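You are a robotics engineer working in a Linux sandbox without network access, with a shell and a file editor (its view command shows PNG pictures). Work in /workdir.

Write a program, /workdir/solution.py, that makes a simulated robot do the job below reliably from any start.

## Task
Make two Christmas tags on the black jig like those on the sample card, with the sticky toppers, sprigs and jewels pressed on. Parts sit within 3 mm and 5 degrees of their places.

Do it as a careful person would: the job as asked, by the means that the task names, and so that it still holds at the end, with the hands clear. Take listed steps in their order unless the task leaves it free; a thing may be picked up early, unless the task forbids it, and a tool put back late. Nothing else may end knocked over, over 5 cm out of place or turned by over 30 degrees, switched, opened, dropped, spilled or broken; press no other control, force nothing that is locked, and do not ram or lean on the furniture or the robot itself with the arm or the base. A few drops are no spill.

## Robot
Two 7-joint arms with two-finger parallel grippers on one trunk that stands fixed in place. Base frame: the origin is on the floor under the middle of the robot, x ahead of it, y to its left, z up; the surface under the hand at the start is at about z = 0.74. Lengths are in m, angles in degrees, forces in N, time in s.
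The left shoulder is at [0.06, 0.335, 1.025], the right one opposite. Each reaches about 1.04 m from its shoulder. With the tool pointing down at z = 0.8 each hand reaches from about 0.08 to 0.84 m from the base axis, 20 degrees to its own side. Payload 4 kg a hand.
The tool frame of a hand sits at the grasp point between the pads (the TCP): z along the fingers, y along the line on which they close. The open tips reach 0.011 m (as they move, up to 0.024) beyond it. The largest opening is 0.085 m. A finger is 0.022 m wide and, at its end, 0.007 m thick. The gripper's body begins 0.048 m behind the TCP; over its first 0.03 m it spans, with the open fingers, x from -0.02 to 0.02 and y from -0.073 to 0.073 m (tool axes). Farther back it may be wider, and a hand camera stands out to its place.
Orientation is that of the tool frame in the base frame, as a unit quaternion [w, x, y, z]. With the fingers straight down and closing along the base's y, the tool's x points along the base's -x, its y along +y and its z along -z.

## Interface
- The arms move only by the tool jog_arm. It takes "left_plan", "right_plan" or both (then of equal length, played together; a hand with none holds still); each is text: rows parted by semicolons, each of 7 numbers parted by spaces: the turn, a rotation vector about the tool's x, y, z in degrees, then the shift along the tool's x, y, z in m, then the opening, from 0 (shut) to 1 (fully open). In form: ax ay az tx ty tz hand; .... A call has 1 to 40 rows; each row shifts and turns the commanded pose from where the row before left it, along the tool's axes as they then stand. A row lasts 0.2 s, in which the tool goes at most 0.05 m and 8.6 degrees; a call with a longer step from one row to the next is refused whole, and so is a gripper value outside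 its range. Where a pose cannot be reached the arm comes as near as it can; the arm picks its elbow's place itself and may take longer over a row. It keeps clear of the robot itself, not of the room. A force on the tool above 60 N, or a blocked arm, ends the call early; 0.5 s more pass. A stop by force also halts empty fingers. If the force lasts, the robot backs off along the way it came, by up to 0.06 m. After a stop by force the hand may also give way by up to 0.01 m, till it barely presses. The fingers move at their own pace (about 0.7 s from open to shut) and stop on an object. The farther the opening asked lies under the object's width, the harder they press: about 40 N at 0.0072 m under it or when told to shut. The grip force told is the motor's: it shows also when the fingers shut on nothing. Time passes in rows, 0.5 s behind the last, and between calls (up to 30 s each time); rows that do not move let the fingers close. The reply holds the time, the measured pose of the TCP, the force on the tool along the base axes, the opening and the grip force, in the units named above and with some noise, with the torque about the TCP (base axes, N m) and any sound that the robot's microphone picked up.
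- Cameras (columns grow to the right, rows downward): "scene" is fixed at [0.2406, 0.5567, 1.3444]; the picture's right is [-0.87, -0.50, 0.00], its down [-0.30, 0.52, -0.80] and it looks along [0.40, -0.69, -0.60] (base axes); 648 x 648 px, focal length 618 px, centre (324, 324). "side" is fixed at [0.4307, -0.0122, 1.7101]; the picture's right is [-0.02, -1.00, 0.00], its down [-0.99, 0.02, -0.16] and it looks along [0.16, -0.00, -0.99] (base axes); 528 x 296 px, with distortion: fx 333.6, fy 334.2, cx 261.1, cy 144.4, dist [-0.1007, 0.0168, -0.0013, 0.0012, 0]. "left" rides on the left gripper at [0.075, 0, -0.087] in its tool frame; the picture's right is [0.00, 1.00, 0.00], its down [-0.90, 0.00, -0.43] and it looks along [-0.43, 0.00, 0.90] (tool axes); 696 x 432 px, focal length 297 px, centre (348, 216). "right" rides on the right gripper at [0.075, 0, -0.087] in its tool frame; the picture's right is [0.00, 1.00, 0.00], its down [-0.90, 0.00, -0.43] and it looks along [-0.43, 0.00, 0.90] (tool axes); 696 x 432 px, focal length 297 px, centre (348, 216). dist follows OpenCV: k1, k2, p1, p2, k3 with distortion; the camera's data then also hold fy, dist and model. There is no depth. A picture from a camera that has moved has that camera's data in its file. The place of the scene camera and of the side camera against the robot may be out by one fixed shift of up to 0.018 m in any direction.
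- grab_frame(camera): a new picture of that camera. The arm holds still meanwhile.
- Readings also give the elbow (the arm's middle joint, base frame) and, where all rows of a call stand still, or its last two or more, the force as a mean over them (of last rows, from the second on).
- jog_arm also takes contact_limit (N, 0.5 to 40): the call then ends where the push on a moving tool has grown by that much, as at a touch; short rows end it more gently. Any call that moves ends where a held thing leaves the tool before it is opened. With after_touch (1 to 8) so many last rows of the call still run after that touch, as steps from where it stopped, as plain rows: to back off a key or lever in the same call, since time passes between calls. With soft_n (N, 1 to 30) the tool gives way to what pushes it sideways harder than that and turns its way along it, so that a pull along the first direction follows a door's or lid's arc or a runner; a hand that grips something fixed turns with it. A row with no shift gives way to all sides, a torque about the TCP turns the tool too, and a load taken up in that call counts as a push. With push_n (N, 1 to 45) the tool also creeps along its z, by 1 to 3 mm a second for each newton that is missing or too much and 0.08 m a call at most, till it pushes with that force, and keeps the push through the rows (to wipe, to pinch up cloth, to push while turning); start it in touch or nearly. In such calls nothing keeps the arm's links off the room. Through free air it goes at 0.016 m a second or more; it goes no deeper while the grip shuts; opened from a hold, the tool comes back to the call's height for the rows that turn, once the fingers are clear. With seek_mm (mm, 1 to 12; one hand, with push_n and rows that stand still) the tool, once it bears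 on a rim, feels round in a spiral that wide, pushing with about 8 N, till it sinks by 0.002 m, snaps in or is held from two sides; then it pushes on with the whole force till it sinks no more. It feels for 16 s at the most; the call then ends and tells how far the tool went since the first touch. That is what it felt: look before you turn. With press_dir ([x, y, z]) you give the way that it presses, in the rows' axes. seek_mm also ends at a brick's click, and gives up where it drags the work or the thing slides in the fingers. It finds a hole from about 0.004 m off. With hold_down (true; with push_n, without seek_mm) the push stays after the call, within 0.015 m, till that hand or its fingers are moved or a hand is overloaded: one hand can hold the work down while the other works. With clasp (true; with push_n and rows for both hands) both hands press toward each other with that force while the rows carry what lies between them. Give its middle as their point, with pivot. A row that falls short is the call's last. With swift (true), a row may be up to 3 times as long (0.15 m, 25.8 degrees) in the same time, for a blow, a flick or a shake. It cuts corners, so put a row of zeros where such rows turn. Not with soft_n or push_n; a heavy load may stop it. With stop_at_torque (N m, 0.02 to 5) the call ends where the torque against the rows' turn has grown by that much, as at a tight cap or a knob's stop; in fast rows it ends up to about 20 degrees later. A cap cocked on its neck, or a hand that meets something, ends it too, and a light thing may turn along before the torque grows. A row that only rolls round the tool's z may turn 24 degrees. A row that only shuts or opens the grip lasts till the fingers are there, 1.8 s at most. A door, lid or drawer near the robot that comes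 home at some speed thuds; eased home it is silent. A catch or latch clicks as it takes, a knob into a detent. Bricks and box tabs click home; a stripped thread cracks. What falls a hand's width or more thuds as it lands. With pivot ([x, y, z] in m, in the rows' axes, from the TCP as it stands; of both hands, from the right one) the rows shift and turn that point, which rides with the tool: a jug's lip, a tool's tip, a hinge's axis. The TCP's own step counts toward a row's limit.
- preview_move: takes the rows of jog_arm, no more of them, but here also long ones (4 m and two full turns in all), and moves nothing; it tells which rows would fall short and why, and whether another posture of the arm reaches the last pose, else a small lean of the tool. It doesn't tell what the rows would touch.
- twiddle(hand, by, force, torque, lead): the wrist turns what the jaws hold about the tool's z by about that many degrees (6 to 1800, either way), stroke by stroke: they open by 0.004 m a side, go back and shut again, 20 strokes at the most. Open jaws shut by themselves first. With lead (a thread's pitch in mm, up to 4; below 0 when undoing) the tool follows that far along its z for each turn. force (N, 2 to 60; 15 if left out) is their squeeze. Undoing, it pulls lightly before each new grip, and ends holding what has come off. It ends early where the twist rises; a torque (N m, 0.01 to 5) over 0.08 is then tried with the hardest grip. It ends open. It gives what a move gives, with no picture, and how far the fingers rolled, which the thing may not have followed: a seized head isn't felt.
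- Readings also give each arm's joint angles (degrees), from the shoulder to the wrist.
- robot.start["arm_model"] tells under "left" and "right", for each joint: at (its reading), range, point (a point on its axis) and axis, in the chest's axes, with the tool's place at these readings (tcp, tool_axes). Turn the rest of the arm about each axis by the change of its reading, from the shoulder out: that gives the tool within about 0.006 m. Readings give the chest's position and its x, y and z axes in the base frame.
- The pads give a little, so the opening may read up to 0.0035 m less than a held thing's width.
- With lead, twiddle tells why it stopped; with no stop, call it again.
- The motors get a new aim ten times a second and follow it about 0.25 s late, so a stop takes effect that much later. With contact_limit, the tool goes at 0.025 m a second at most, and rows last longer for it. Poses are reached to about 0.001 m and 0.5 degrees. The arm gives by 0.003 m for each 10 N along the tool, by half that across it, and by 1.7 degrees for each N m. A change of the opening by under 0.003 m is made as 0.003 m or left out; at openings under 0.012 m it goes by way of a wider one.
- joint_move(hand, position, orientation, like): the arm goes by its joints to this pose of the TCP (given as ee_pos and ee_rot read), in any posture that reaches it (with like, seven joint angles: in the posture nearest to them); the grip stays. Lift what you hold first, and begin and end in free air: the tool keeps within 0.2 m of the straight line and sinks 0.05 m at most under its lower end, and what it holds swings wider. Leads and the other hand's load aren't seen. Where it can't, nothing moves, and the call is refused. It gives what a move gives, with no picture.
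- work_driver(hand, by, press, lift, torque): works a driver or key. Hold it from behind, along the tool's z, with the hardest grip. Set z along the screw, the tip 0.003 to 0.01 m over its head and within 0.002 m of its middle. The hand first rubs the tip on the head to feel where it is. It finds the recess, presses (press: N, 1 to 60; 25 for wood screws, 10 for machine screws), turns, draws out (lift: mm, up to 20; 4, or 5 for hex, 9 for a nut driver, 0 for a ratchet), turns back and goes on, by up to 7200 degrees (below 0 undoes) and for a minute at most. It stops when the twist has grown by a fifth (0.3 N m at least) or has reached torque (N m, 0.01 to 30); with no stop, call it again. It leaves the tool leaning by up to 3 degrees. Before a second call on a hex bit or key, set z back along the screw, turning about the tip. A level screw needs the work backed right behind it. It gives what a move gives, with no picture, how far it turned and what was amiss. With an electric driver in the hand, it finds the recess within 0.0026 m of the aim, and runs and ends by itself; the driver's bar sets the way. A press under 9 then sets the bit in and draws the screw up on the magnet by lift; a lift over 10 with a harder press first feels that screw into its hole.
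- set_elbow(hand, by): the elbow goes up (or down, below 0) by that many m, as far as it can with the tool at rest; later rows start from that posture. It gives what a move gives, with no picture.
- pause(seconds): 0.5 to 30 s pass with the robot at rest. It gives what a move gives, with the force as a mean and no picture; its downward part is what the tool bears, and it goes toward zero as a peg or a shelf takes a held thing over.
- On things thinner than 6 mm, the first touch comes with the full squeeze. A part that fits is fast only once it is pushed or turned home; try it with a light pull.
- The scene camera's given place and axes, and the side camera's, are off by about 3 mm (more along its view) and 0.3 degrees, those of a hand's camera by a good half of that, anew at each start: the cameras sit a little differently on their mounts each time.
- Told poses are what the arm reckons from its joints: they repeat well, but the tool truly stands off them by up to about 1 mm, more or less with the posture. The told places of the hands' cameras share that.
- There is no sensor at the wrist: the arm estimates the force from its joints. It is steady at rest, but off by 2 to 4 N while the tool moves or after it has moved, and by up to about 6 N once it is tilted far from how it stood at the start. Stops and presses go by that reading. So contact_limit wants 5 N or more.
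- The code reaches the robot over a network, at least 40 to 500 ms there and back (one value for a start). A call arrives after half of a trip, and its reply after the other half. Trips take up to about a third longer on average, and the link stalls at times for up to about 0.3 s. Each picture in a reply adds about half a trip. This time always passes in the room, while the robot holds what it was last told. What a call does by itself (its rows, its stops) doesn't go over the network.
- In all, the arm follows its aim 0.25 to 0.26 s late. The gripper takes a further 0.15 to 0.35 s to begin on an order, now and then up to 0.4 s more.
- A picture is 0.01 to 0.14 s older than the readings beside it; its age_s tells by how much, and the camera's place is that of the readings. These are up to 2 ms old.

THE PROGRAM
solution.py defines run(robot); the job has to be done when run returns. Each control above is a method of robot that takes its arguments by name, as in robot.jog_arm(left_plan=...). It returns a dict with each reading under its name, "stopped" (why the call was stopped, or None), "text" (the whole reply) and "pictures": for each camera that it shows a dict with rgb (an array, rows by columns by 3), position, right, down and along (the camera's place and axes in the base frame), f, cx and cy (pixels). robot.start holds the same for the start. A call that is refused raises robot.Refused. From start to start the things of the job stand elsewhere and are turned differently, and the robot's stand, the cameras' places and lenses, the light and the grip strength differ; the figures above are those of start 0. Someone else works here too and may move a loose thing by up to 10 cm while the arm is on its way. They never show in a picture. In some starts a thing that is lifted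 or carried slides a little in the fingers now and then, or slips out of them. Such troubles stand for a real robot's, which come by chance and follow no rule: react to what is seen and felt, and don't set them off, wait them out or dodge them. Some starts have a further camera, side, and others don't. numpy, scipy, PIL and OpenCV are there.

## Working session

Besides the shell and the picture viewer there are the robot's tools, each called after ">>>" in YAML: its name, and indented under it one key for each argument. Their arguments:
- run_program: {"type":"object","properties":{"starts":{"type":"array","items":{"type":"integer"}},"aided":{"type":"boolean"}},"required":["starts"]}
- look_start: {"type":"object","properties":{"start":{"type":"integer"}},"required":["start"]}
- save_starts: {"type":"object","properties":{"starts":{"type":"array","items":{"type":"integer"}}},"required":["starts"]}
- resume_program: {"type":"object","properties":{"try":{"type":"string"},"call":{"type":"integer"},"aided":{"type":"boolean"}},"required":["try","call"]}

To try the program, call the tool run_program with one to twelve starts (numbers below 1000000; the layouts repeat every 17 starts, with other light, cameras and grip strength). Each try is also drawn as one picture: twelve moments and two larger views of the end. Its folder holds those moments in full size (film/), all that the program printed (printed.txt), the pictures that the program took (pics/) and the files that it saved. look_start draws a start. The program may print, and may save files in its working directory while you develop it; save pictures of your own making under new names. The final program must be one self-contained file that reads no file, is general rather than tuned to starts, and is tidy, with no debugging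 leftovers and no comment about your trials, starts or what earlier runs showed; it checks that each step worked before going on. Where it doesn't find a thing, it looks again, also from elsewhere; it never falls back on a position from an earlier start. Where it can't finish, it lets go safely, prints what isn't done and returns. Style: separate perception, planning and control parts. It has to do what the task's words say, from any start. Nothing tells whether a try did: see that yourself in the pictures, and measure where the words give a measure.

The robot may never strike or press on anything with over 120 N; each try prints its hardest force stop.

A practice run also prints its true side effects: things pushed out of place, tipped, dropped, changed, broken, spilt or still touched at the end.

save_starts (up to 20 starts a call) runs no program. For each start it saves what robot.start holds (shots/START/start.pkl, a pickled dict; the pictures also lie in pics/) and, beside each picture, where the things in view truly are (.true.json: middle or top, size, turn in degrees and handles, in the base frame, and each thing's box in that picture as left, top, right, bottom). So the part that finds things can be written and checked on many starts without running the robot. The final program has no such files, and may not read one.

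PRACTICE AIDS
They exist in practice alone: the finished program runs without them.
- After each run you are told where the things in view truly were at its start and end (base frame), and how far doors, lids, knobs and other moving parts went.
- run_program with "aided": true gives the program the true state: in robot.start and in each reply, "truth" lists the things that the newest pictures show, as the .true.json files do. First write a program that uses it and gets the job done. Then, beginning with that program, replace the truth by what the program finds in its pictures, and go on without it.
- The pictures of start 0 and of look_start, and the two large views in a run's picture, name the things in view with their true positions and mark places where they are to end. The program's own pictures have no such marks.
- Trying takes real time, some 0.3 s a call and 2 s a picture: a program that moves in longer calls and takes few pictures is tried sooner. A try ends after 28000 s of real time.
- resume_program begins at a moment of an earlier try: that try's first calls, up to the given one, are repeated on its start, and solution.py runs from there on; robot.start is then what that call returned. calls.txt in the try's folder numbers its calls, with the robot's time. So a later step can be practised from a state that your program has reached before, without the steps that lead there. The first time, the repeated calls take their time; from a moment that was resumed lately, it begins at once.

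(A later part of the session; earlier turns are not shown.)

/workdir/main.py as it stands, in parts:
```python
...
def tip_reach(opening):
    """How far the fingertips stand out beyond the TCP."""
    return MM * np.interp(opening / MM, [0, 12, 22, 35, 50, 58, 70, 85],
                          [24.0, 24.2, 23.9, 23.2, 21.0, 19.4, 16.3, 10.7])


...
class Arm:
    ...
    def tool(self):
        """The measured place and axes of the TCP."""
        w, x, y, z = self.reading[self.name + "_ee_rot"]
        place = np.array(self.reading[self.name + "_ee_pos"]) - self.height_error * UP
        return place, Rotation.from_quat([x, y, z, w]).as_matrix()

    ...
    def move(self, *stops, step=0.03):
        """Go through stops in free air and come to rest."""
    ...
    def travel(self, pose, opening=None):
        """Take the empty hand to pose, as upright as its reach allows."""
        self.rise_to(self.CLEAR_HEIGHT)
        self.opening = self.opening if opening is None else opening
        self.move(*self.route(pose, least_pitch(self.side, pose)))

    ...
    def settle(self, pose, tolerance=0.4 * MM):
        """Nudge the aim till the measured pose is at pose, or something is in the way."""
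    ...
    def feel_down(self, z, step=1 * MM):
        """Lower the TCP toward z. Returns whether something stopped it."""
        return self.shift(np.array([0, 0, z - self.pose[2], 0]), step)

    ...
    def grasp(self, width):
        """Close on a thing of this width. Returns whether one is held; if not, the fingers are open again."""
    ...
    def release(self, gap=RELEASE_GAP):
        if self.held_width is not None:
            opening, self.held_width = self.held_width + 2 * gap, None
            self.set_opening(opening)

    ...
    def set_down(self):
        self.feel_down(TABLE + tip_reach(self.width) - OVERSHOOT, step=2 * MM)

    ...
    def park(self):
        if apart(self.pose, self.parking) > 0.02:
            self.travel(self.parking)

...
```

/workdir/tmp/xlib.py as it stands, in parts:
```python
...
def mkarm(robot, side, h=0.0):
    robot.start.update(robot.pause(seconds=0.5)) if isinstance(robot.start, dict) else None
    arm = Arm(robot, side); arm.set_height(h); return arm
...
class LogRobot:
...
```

>>> resume_program:
  try: "013_start1"
  call: 339
  aided: true

```text
start 1: the program ran to its end; ended at 562 s after 31 calls; force stops 0; side effects: joy stone b is still touched; picture: runs/020_start1/film.png
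truly, at the start (base frame, m): thick rainbow tag middle [0.689, 0.242, 0.763], turned -90.0 degrees; white joy topper middle [0.539, 0.209, 0.765], turned -90.0 degrees; fir sprig middle [0.724, 0.171, 0.765], turned -90.0 degrees; berry sprig middle [0.669, 0.17, 0.765], turned -90.0 degrees; silver jewel middle [0.614, 0.169, 0.765], turned -90.0 degrees; thick burgundy tag middle [0.719, -0.196, 0.763], turned -81.0 degrees; gold joy topper middle [0.565, -0.188, 0.765], turned -81.0 degrees; gold jewel middle [0.741, -0.118, 0.765], turned -81.0 degrees; gold jewel middle [0.687, -0.127, 0.765], turned -81.0 degrees; gold jewel middle [0.633, -0.136, 0.765], turned -81.0 degrees; rainbow trimmings board middle [0.624, 0.209, 0.751], turned -90.0 degrees; burgundy trimmings board middle [0.649, -0.174, 0.751], turned -81.0 degrees; letter s block middle [0.595, -0.29, 0.752], turned -85.0 degrees; red album page middle [0.609, 0.38, 0.757], turned -90.0 degrees; letter r block middle [0.595, -0.355, 0.752], turned -88.0 degrees; letter x block middle [0.675, -0.29, 0.752], turned -93.0 degrees
truly, at the end (base frame, m): thick rainbow tag middle [0.624, 0.068, 0.757], turned -90.0 degrees; white joy topper middle [0.621, 0.068, 0.761], turned -89.0 degrees; fir sprig middle [0.654, 0.072, 0.761], turned -82.0 degrees; berry sprig middle [0.582, 0.077, 0.76], turned -90.0 degrees; silver jewel middle [0.593, 0.05, 0.761], turned 19.0 degrees; thick burgundy tag middle [0.625, -0.019, 0.76], turned -90.0 degrees; gold joy topper middle [0.621, -0.019, 0.764], turned -90.0 degrees; gold jewel middle [0.584, -0.013, 0.762], turned -89.0 degrees; gold jewel middle [0.656, -0.004, 0.767], turned -89.0 degrees; gold jewel middle [0.596, -0.036, 0.762], turned -91.0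 degrees; sample card middle [0.785, 0.025, 0.745], turned -90.0 degrees; burgundy trimmings board middle [0.649, -0.173, 0.751], turned -80.0 degrees; rainbow trimmings board middle [0.624, 0.209, 0.751], turned -90.0 degrees; letter x block middle [0.675, -0.29, 0.752], turned -93.0 degrees; letter s block middle [0.595, -0.29, 0.752], turned -85.0 degrees; joy tag leaflet middle [0.961, 0.042, 0.873], turned -90.0 degrees

== depth 0.0075 opening 0 [[657.0, -3.0], [584.0, -12.0], [596.0, -35.0]]
9/8.0 7/7.9 8/7.9 9/8.0 9/8.0 9/7.9 10/7.8 
STUCK [-0.2  0.9] 656 -4 z763-770 t4 call 31
```

```bash
cd /workdir && cat > tmp/tilt.py <<'E'

def tilt_test(robot, arms, tags):
    """Stand each tag on edge and tell which trimmings stay on. tags: side -> pose."""
    for side, pose in tags.items():
        arm = arms[side]; arms[-side].park()
        def state():
            ts = robot.grab_frame(camera=arm.name)['truth']
            tag = min((t for t in ts if 'thick' in t['name']), key=lambda t: np.linalg.norm(np.array(t['centre']) - arm.tool[0]))
            return tag, [(t['name'], round(1e3 * float(np.linalg.norm(np.array(t['centre']) - tag['centre']))), t['tilt']) for t in ts
                         if any(k in t['name'] for k in ('jewel', 'sprig', 'topper')) and np.linalg.norm(np.array(t['centre']) - tag['centre']) < .05]
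        tcp = np.r_[pose[:2], .756 - .005 + tip_reach(.058), pose[3]]
        arm.travel(tcp + [0, 0, .03, 0], .066); _, before = state()
        arm.feel_down(tcp[2], step=.003); arm.settle(tcp, .0007); ok = arm.grasp(.058)
        arm.move((tcp + [0, 0, .02, 0], 0), step=.004)
        arm.move((np.array([.55, side * .2, .95, 0]), 0), step=.02)
        arm.move((np.array([.62, side * .2, .95, 0]), np.radians(80)), step=.02)
        arm.reading = robot.pause(seconds=2); tag, after = state()
        print('TILT', tag['name'], tag['tilt'], 'kept %d of %d' % (sum(any(a[0] == b[0] and abs(a[1] - b[1]) < 3 for a in after) for b in before), len(before)), before, after)
        arm.move((np.array([.55, side * .2, .95, 0]), 0), step=.02)
        arm.move((np.array([.42, side * .15, .80, 0]), 0), step=.02); arm.set_down(); arm.release(); arm.park()
E
cat > tmp/x7.py <<'E'
def run(robot):
    robot = LogRobot(robot)
    tilt_test(robot, {-1: mkarm(robot, -1, -.0004), 1: mkarm(robot, 1, .0007)}, {-1: np.array([.625, -.018, 0, 0]), 1: np.array([.624, .068, 0, 0])})
E
cat main.py tmp/xlib.py tmp/tilt.py tmp/x7.py > solution.py
```

```text
(no output)
```

>>> resume_program:
  try: "013_start1"
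  call: 339
  aided: true

```text
start 1: the program ran to its end; ended at 592 s after 32 calls; force stops 0; side effects: none; picture: runs/021_start1/film.png
truly, at the start (base frame, m): thick rainbow tag middle [0.689, 0.242, 0.763], turned -90.0 degrees; white joy topper middle [0.539, 0.209, 0.765], turned -90.0 degrees; fir sprig middle [0.724, 0.171, 0.765], turned -90.0 degrees; berry sprig middle [0.669, 0.17, 0.765], turned -90.0 degrees; silver jewel middle [0.614, 0.169, 0.765], turned -90.0 degrees; thick burgundy tag middle [0.719, -0.196, 0.763], turned -81.0 degrees; gold joy topper middle [0.565, -0.188, 0.765], turned -81.0 degrees; gold jewel middle [0.741, -0.118, 0.765], turned -81.0 degrees; gold jewel middle [0.687, -0.127, 0.765], turned -81.0 degrees; gold jewel middle [0.633, -0.136, 0.765], turned -81.0 degrees; rainbow trimmings board middle [0.624, 0.209, 0.751], turned -90.0 degrees; burgundy trimmings board middle [0.649, -0.174, 0.751], turned -81.0 degrees; letter s block middle [0.595, -0.29, 0.752], turned -85.0 degrees; red album page middle [0.609, 0.38, 0.757], turned -90.0 degrees; letter r block middle [0.595, -0.355, 0.752], turned -88.0 degrees; letter x block middle [0.675, -0.29, 0.752], turned -93.0 degrees
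truly, at the end (base frame, m): thick rainbow tag middle [0.421, 0.15, 0.741], turned -90.0 degrees; white joy topper middle [0.418, 0.15, 0.744], turned -90.0 degrees; fir sprig middle [0.451, 0.153, 0.745], turned -82.0 degrees; berry sprig middle [0.54, 0.216, 0.765], turned -50.0 degrees; silver jewel middle [0.39, 0.132, 0.745], turned 18.0 degrees; thick burgundy tag middle [0.42, -0.152, 0.741], turned -90.0 degrees; gold joy topper middle [0.416, -0.152, 0.745], turned -90.0 degrees; gold jewel middle [0.451, -0.137, 0.745], turned -89.0 degrees; gold jewel middle [0.511, -0.224, 0.743], turned -129.0 degrees; letter r block middle [0.595, -0.355, 0.752], turned -88.0 degrees; red album page middle [0.609, 0.38, 0.757], turned -90.0 degrees; letter s block middle [0.595, -0.29, 0.752], turned -85.0 degrees; red wedge middle [0.675, -0.355, 0.75], turned -90.0 degrees; type holder middle [0.655, -0.48, 0.748], turned -90.0 degrees; gold album cover middle [0.695, 0.38, 0.757], turned -90.0 degrees; letter x block middle [0.675, -0.29, 0.752], turned -93.0 degrees
TILT thick burgundy tag 80 kept 4 of 4 [('gold joy topper', 6, 0), ('gold jewel', 42, 0), ('gold jewel', 36, 0), ('gold jewel', 34, 0)] [('gold joy topper', 5, 80), ('gold jewel', 42, 80), ('gold jewel', 35, 80)]
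TILT thick rainbow tag 80 kept 3 of 4 [('white joy topper', 5, 0), ('fir sprig', 31, 0), ('berry sprig', 43, 0), ('silver jewel', 36, 0)] [('white joy topper', 6, 80), ('fir sprig', 30, 80), ('silver jewel', 37, 80)]
```

```bash
cd /workdir && ls && ls src tmp | head -100 && wc -l src/* && cat build.sh && cat src/a_head.py src/d_planning.py
```

```text
ba.py
build.sh
dev.py
dv.py
explore_lib.py
main.py
pics
py
runs
shots
solution.py
src
start0
tmp
tools.py
src:
a_head.py
b_perception.py
c_models.py
d_planning.py
e_control.py
f_job.py

tmp:
c1.py
c2.py
c3.py
c4.py
c5.py
c6.py
dev_nopress.py
ed.py
fitdraw.py
g1.py
h1.py
h2.py
jigm.py
l1.py
m.png
m2.png
pads.pkl
parts.py
plan.py
plan2.py
prof.py
s1.py
s10.py
s2.py
s3.py
s4.py
s5.pkl
s5.py
s6.py
s7.pkl
s7.py
s8.py
s9.py
silver_rows.pkl
sj.py
src_v1
src_v2
t1.py
t2.py
t3.py
t4.py
tagb.png
tagr.png
tilt.py
v11.pkl
views11.pkl
x1.py
x2.py
x3.py
x4.py
x5.py
x6.py
x7.py
xlib.py
  104 src/a_head.py
  133 src/b_perception.py
  483 src/c_models.py
  179 src/d_planning.py
  220 src/e_control.py
  423 src/f_job.py
 1542 total
#!/bin/bash
cd /workdir; cat src/[a-h]_*.py > main.py
cp main.py solution.py
if [ -n "$1" ]; then cat "$1" >> solution.py; fi
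"""Make two Christmas tags on the jig, like those on the sample card.

The hand cameras find the jig, the sample and the loose parts by matching drawings of them.
The places of the trimmings are read off the sample. The tags go on the jig's pins, then the
sprigs, toppers and jewels are set on them and pressed down, as the leaflet shows.

A pose of a flat thing is [x, y, z of its underside, yaw in radians] in the base frame.
A thing's own x runs toward the tag's hole. Drawings are in mm, all else is in m.
"""
import itertools
from contextlib import suppress
from dataclasses import dataclass

import cv2
import numpy as np
from scipy import ndimage
from scipy.interpolate import CubicSpline
from scipy.spatial import cKDTree
from scipy.spatial.transform import Rotation

MM = 0.001
UP = np.array([0.0, 0.0, 1.0])

# The arms and grippers.
SHOULDER = np.array([0.06, 0.335, 1.025])
WRIST_TO_TCP = 0.3095
WRIST_REACH = 0.721
ELBOW_OUT = [-45, 28, -62, 98, 25, 75, 125]
ARM_GIVE = 0.4 * MM  # for each newton along the tool
SQUEEZE = 4.5 * MM
MAX_OPENING = 85 * MM
FINGER_HALF_WIDTH = 11 * MM
FINGER_THICKNESS = 7.5 * MM

# Each hand's heights are shifted so that the table lies at TABLE. The others count from there.
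TABLE = 0.74
CARD_TOP = 2 * MM
PAD_TOP = 16 * MM
PEDESTAL_TOP = 22 * MM

# The jig: two pads, each with a pin for the tag's hole and two guide pins (x, y, radius).
PAD_OFFSET = 43 * MM
PAD_PINS = MM * np.array([(45, 0, 2.3), (-47, 32.2, 2.5), (-47, -32.2, 2.5)])

PLACE_TOLERANCE = 3 * MM
TURN_TOLERANCE = np.radians(5)


class Trouble(Exception):
    """A step did not work."""


# --------------------------------------------------------------------------------------
# Geometry
# --------------------------------------------------------------------------------------

def wrap(angle):
    return (angle + np.pi) % (2 * np.pi) - np.pi


def turn(yaw):
    cos, sin = np.cos(yaw), np.sin(yaw)
    return np.array([[cos, -sin, 0], [sin, cos, 0], [0, 0, 1]])


def compose(frame, local):
    """The pose that lies at local within frame."""
    return np.r_[frame[:3] + turn(frame[3]) @ np.asarray(local[:3], float), wrap(frame[3] + local[3])]


def relative(frame, pose):
    """Where pose lies within frame."""
    return np.r_[turn(-frame[3]) @ (pose[:3] - frame[:3]), wrap(pose[3] - frame[3])]


def inverse(pose):
    return relative(pose, np.zeros(4))


def spread(poses, points):
    """Points (n, 3) of a thing, for each of its poses (k, 4), in the base frame: (k, n, 3)."""
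    poses = np.atleast_2d(poses)[:, None, :]
    cos, sin = np.cos(poses[..., 3]), np.sin(poses[..., 3])
    x, y, z = points.T
    return np.stack([poses[..., 0] + cos * x - sin * y, poses[..., 1] + sin * x + cos * y,
                     poses[..., 2] + z], axis=-1)


def apart(first, second):
    """Horizontal distance between two poses or points."""
    return float(np.hypot(first[0] - second[0], first[1] - second[1]))


def misfit(error):
    """The size of a pose error as a share of what the task allows."""
    return max(np.hypot(error[0], error[1]) / PLACE_TOLERANCE, abs(error[3]) / TURN_TOLERANCE)


def tip_reach(opening):
    """How far the fingertips stand out beyond the TCP."""
    return MM * np.interp(opening / MM, [0, 12, 22, 35, 50, 58, 70, 85],
                          [24.0, 24.2, 23.9, 23.2, 21.0, 19.4, 16.3, 10.7])


# --------------------------------------------------------------------------------------
# Planning
# --------------------------------------------------------------------------------------

@dataclass(frozen=True)
class Part:
    """A kind of part and how it may be handled."""
    shape: Shape
    step: int             # the leaflet's step in which it is put on
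    holds: tuple          # (yaw of the hand, middle of the contact along the pad, allowed shifts of the pad)
    wall: float           # height of the sides that the pads can bear on
    sink: float = -0.6 * MM  # how far the fingertips may go under its underside; they must stay off glue


def holds(*rows):
    """Holds in degrees and mm, each also with the hand turned half round."""
    return tuple((np.radians(yaw + half), sign * middle * MM, tuple(MM * np.array(shifts)))
                 for yaw, middle, shifts in rows for half, sign in ((0, 1), (180, -1)))


TAG_HOLDS = holds((0, 0, (0, -12, 12, -24, 24)))
TOPPER_HOLDS = holds((0, 10, (0,)))
SPRIG_SHIFTS = (0, -2, 2, -4, 4, -6, 6)
JEWEL_HOLDS = holds(*((yaw, 0, SPRIG_SHIFTS) for yaw in range(-90, 90, 9)))

TAGS = [Part(shape, 2, TAG_HOLDS, 2 * MM, 6 * MM) for shape in (BURGUNDY_TAG, RAINBOW_TAG)]

# What goes on each tag, in an order that leaves room for the fingers.
TRIMMINGS = {
    RAINBOW_TAG: [Part(BERRY_SPRIG, 3, holds((90, -2, (0,)), (0, 0, SPRIG_SHIFTS)), 3.8 * MM),
                  Part(FIR_SPRIG, 3, holds((0, 0, SPRIG_SHIFTS)), 3.8 * MM),
                  Part(WHITE_TOPPER, 3, TOPPER_HOLDS, 4.2 * MM),
                  Part(SILVER_JEWEL, 4, JEWEL_HOLDS, Jewel.WALL)],
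    BURGUNDY_TAG: [Part(GOLD_TOPPER, 3, TOPPER_HOLDS, 4.2 * MM),
                   *3 * [Part(GOLD_JEWEL, 4, JEWEL_HOLDS, Jewel.WALL)]],
}

APPROACH_GAP = 3.5 * MM
RELEASE_GAP = 1.8 * MM
DODGE = 0.7 * MM
REACH_MARGIN = MM * np.array([4, 0, 20, 0])
PITCHES = np.radians([0, 4, -4, 8, -8, 11, -11, 14, -14, 17, -17])


@dataclass
class Grip:
    """How a thing is held: the TCP's pose in the thing's frame, the hand's pitch, and the width held."""
    pose: np.ndarray
    pitch: float
    width: float

    @property
    def depth(self):
        """How far the fingertips stand out under the thing."""
        lowest = tip_reach(self.width) * np.cos(self.pitch) + FINGER_HALF_WIDTH * abs(np.sin(self.pitch))
        return max(lowest - self.pose[2], 0)


@dataclass
class Transfer:
    """A way to take a part and to lay it."""
    grip: Grip
    spin: float         # the turn that a jewel is taken to have when gripped
    offset: np.ndarray  # from the part's place, to make room for the fingers
    gap: float          # between each finger and the part on the way down to it


def tool_axes(yaw, pitch):
    """Fingers down; at yaw 0 they close along y and a pitch leans their tips forward."""
    cos, sin = np.cos(pitch), np.sin(pitch)
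    return turn(yaw) @ np.array([[-cos, 0, sin], [0, 1, 0], [-sin, 0, -cos]])


def beyond_reach(side, pose, pitch):
    """The level vector by which pose lies beyond the reach of the left (1) or right (-1) arm."""
    wrist = pose[:3] - WRIST_TO_TCP * tool_axes(pose[3], pitch)[:, 2] - SHOULDER * [1, side, 1]
    out = np.hypot(wrist[0], wrist[1])
    return wrist * [1, 1, 0] * max(1 - np.sqrt(WRIST_REACH ** 2 - wrist[2] ** 2) / out, 0)


def least_pitch(side, pose):
    """The smallest pitch that brings the hand as near to pose as any does."""
    pitches = np.radians([0, 5, -5, 10, -10, 15, -15, 20, -20, 25, -25])
    return min(pitches, key=lambda pitch: np.linalg.norm(beyond_reach(side, pose, pitch)) + 0.08 * abs(pitch))


def bearing(side, point):
    """The direction in which an arm stretches to reach point."""
    return np.arctan2(point[1] - side * SHOULDER[1], point[0] - SHOULDER[0])


def unwound(side, yaw):
    """The yaw on the one turn that this arm's wrist has: mostly to its own side."""
    return side * (wrap(side * yaw - np.radians(125)) + np.radians(125))


def easy_yaw(side, point):
    """A yaw that looks ahead and keeps the wrist off its stop."""
    return side * max(side * bearing(side, point) + np.radians(12), 0)


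def awkwardness(side, tcp):
    """A cost for turning the hand far from ahead, or toward the wrist's stop."""
    past_stop = side * (bearing(side, tcp) - unwound(side, tcp[3]))
    return 0.5 * unwound(side, tcp[3]) ** 2 + 25 * max(past_stop, 0)


def make_grip(part, yaw, middle, shift, pitch, sink):
    """The grip on a part, or None where the pads would not get enough of it."""
    outline = part.shape.outline @ turn(yaw)[:2, :2]
    across = outline[np.abs(outline[:, 0] - middle - shift) < FINGER_HALF_WIDTH, 1]
    slope = np.sin(pitch)
    tip_height = FINGER_HALF_WIDTH * abs(slope) - sink
    if tip_height - shift * slope > part.wall - 1.3 * MM:
        return None
    tip = np.array([middle + shift, (across.max() + across.min()) / 2, tip_height])
    tcp = tip - tip_reach(np.ptp(across)) * np.array([slope, 0, -np.cos(pitch)])
    return Grip(np.r_[turn(yaw) @ tcp, yaw], pitch, np.ptp(across))


def finger_room(tcp, grip, gap, obstacles):
    """How far each finger, opened by gap, stays from obstacles (n, 2); below 0 where it meets them."""
    local = (obstacles - tcp[:2]) @ turn(tcp[3])[:2, :2]
    along = np.abs(local[:, :1] - (tip_reach(grip.width) - 3 * MM) * np.sin(grip.pitch)) - FINGER_HALF_WIDTH
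    half = (FINGER_THICKNESS + gap) / 2
    across = np.abs(local[:, 1:] * [1, -1] - grip.width / 2 - half) - half
    outside = np.hypot(np.maximum(along, 0), np.maximum(across, 0))
    return np.min(outside + np.minimum(np.maximum(along, across), 0), axis=0, initial=np.inf)


def finger_middles(tcp, opening):
    """The spots (2, 2) under the middles of the two fingers."""
    return np.array([compose(tcp, [0, side * (opening + FINGER_THICKNESS) / 2, 0, 0])[:2] for side in (-1, 1)])


def crowding(tcp, grip, gap, obstacles):
    """A cost for fingers that come near obstacles."""
    return float(np.sum(np.maximum(3.5 - finger_room(tcp, grip, gap, obstacles) / MM, 0) ** 2))


def pin_footprints(pad):
    rims = np.vstack([circle_edges(pin[:2], pin[2], 0, 12)[:, :3] for pin in PAD_PINS])
    return spread(pad, rims)[0, :, :2]


def reachable_grip(part, side, ends, hold, sink):
    """The most upright grip of this hold with which the arm reaches the part at all of ends."""
    for pitch in PITCHES:
        grip = make_grip(part, *hold, pitch, sink)
        if grip and not any(beyond_reach(side, compose(end, grip.pose) + REACH_MARGIN, pitch).any() for end in ends):
            return grip
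    return None


def plan_transfers(part, side, source, target, near_source, near_target, raised):
    """Ways for an arm to take a part from source to target past obstacles, best first.
    raised tells that the part lies on its pedestal, with room under its edges."""
    near_source, near_target = (points[np.linalg.norm(points - pose[:2], axis=1) < 0.06]
                                for points, pose in ((near_source, source), (near_target, target)))
    plans = []
    for (yaw, middle, shifts), spin in itertools.product(part.holds, range(part.shape.symmetry)):
        spun = source + [0, 0, 0, 2 * np.pi * spin / part.shape.symmetry]
        for shift in shifts:
            grip = reachable_grip(part, side, (spun, target), (yaw, middle, shift), part.sink if raised else min(part.sink, 0))
            if grip is None:
                continue
            taking = compose(spun, grip.pose)
            room = finger_room(taking, grip, 0, near_source).min()
            gap = np.clip(room - 1 * MM, RELEASE_GAP, APPROACH_GAP)
            cost = (30 * abs(grip.pitch) + 0.5 * abs(shift) / MM + 2 * (spin != 0) + awkwardness(side, taking)
                    + crowding(taking, grip, APPROACH_GAP, near_source))
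            for dodge in (0, -DODGE, DODGE):
                offset = np.r_[turn(yaw) @ [0, dodge, 0], 0]
                laying = compose(compose(target, offset), grip.pose)
                extra = 2 * (dodge != 0) + awkwardness(side, laying) + crowding(laying, grip, RELEASE_GAP, near_target)
                plans.append((cost + extra, Transfer(grip, spun[3] - source[3], offset, gap)))
    return [plan for _, plan in sorted(plans, key=lambda item: item[0])]
```

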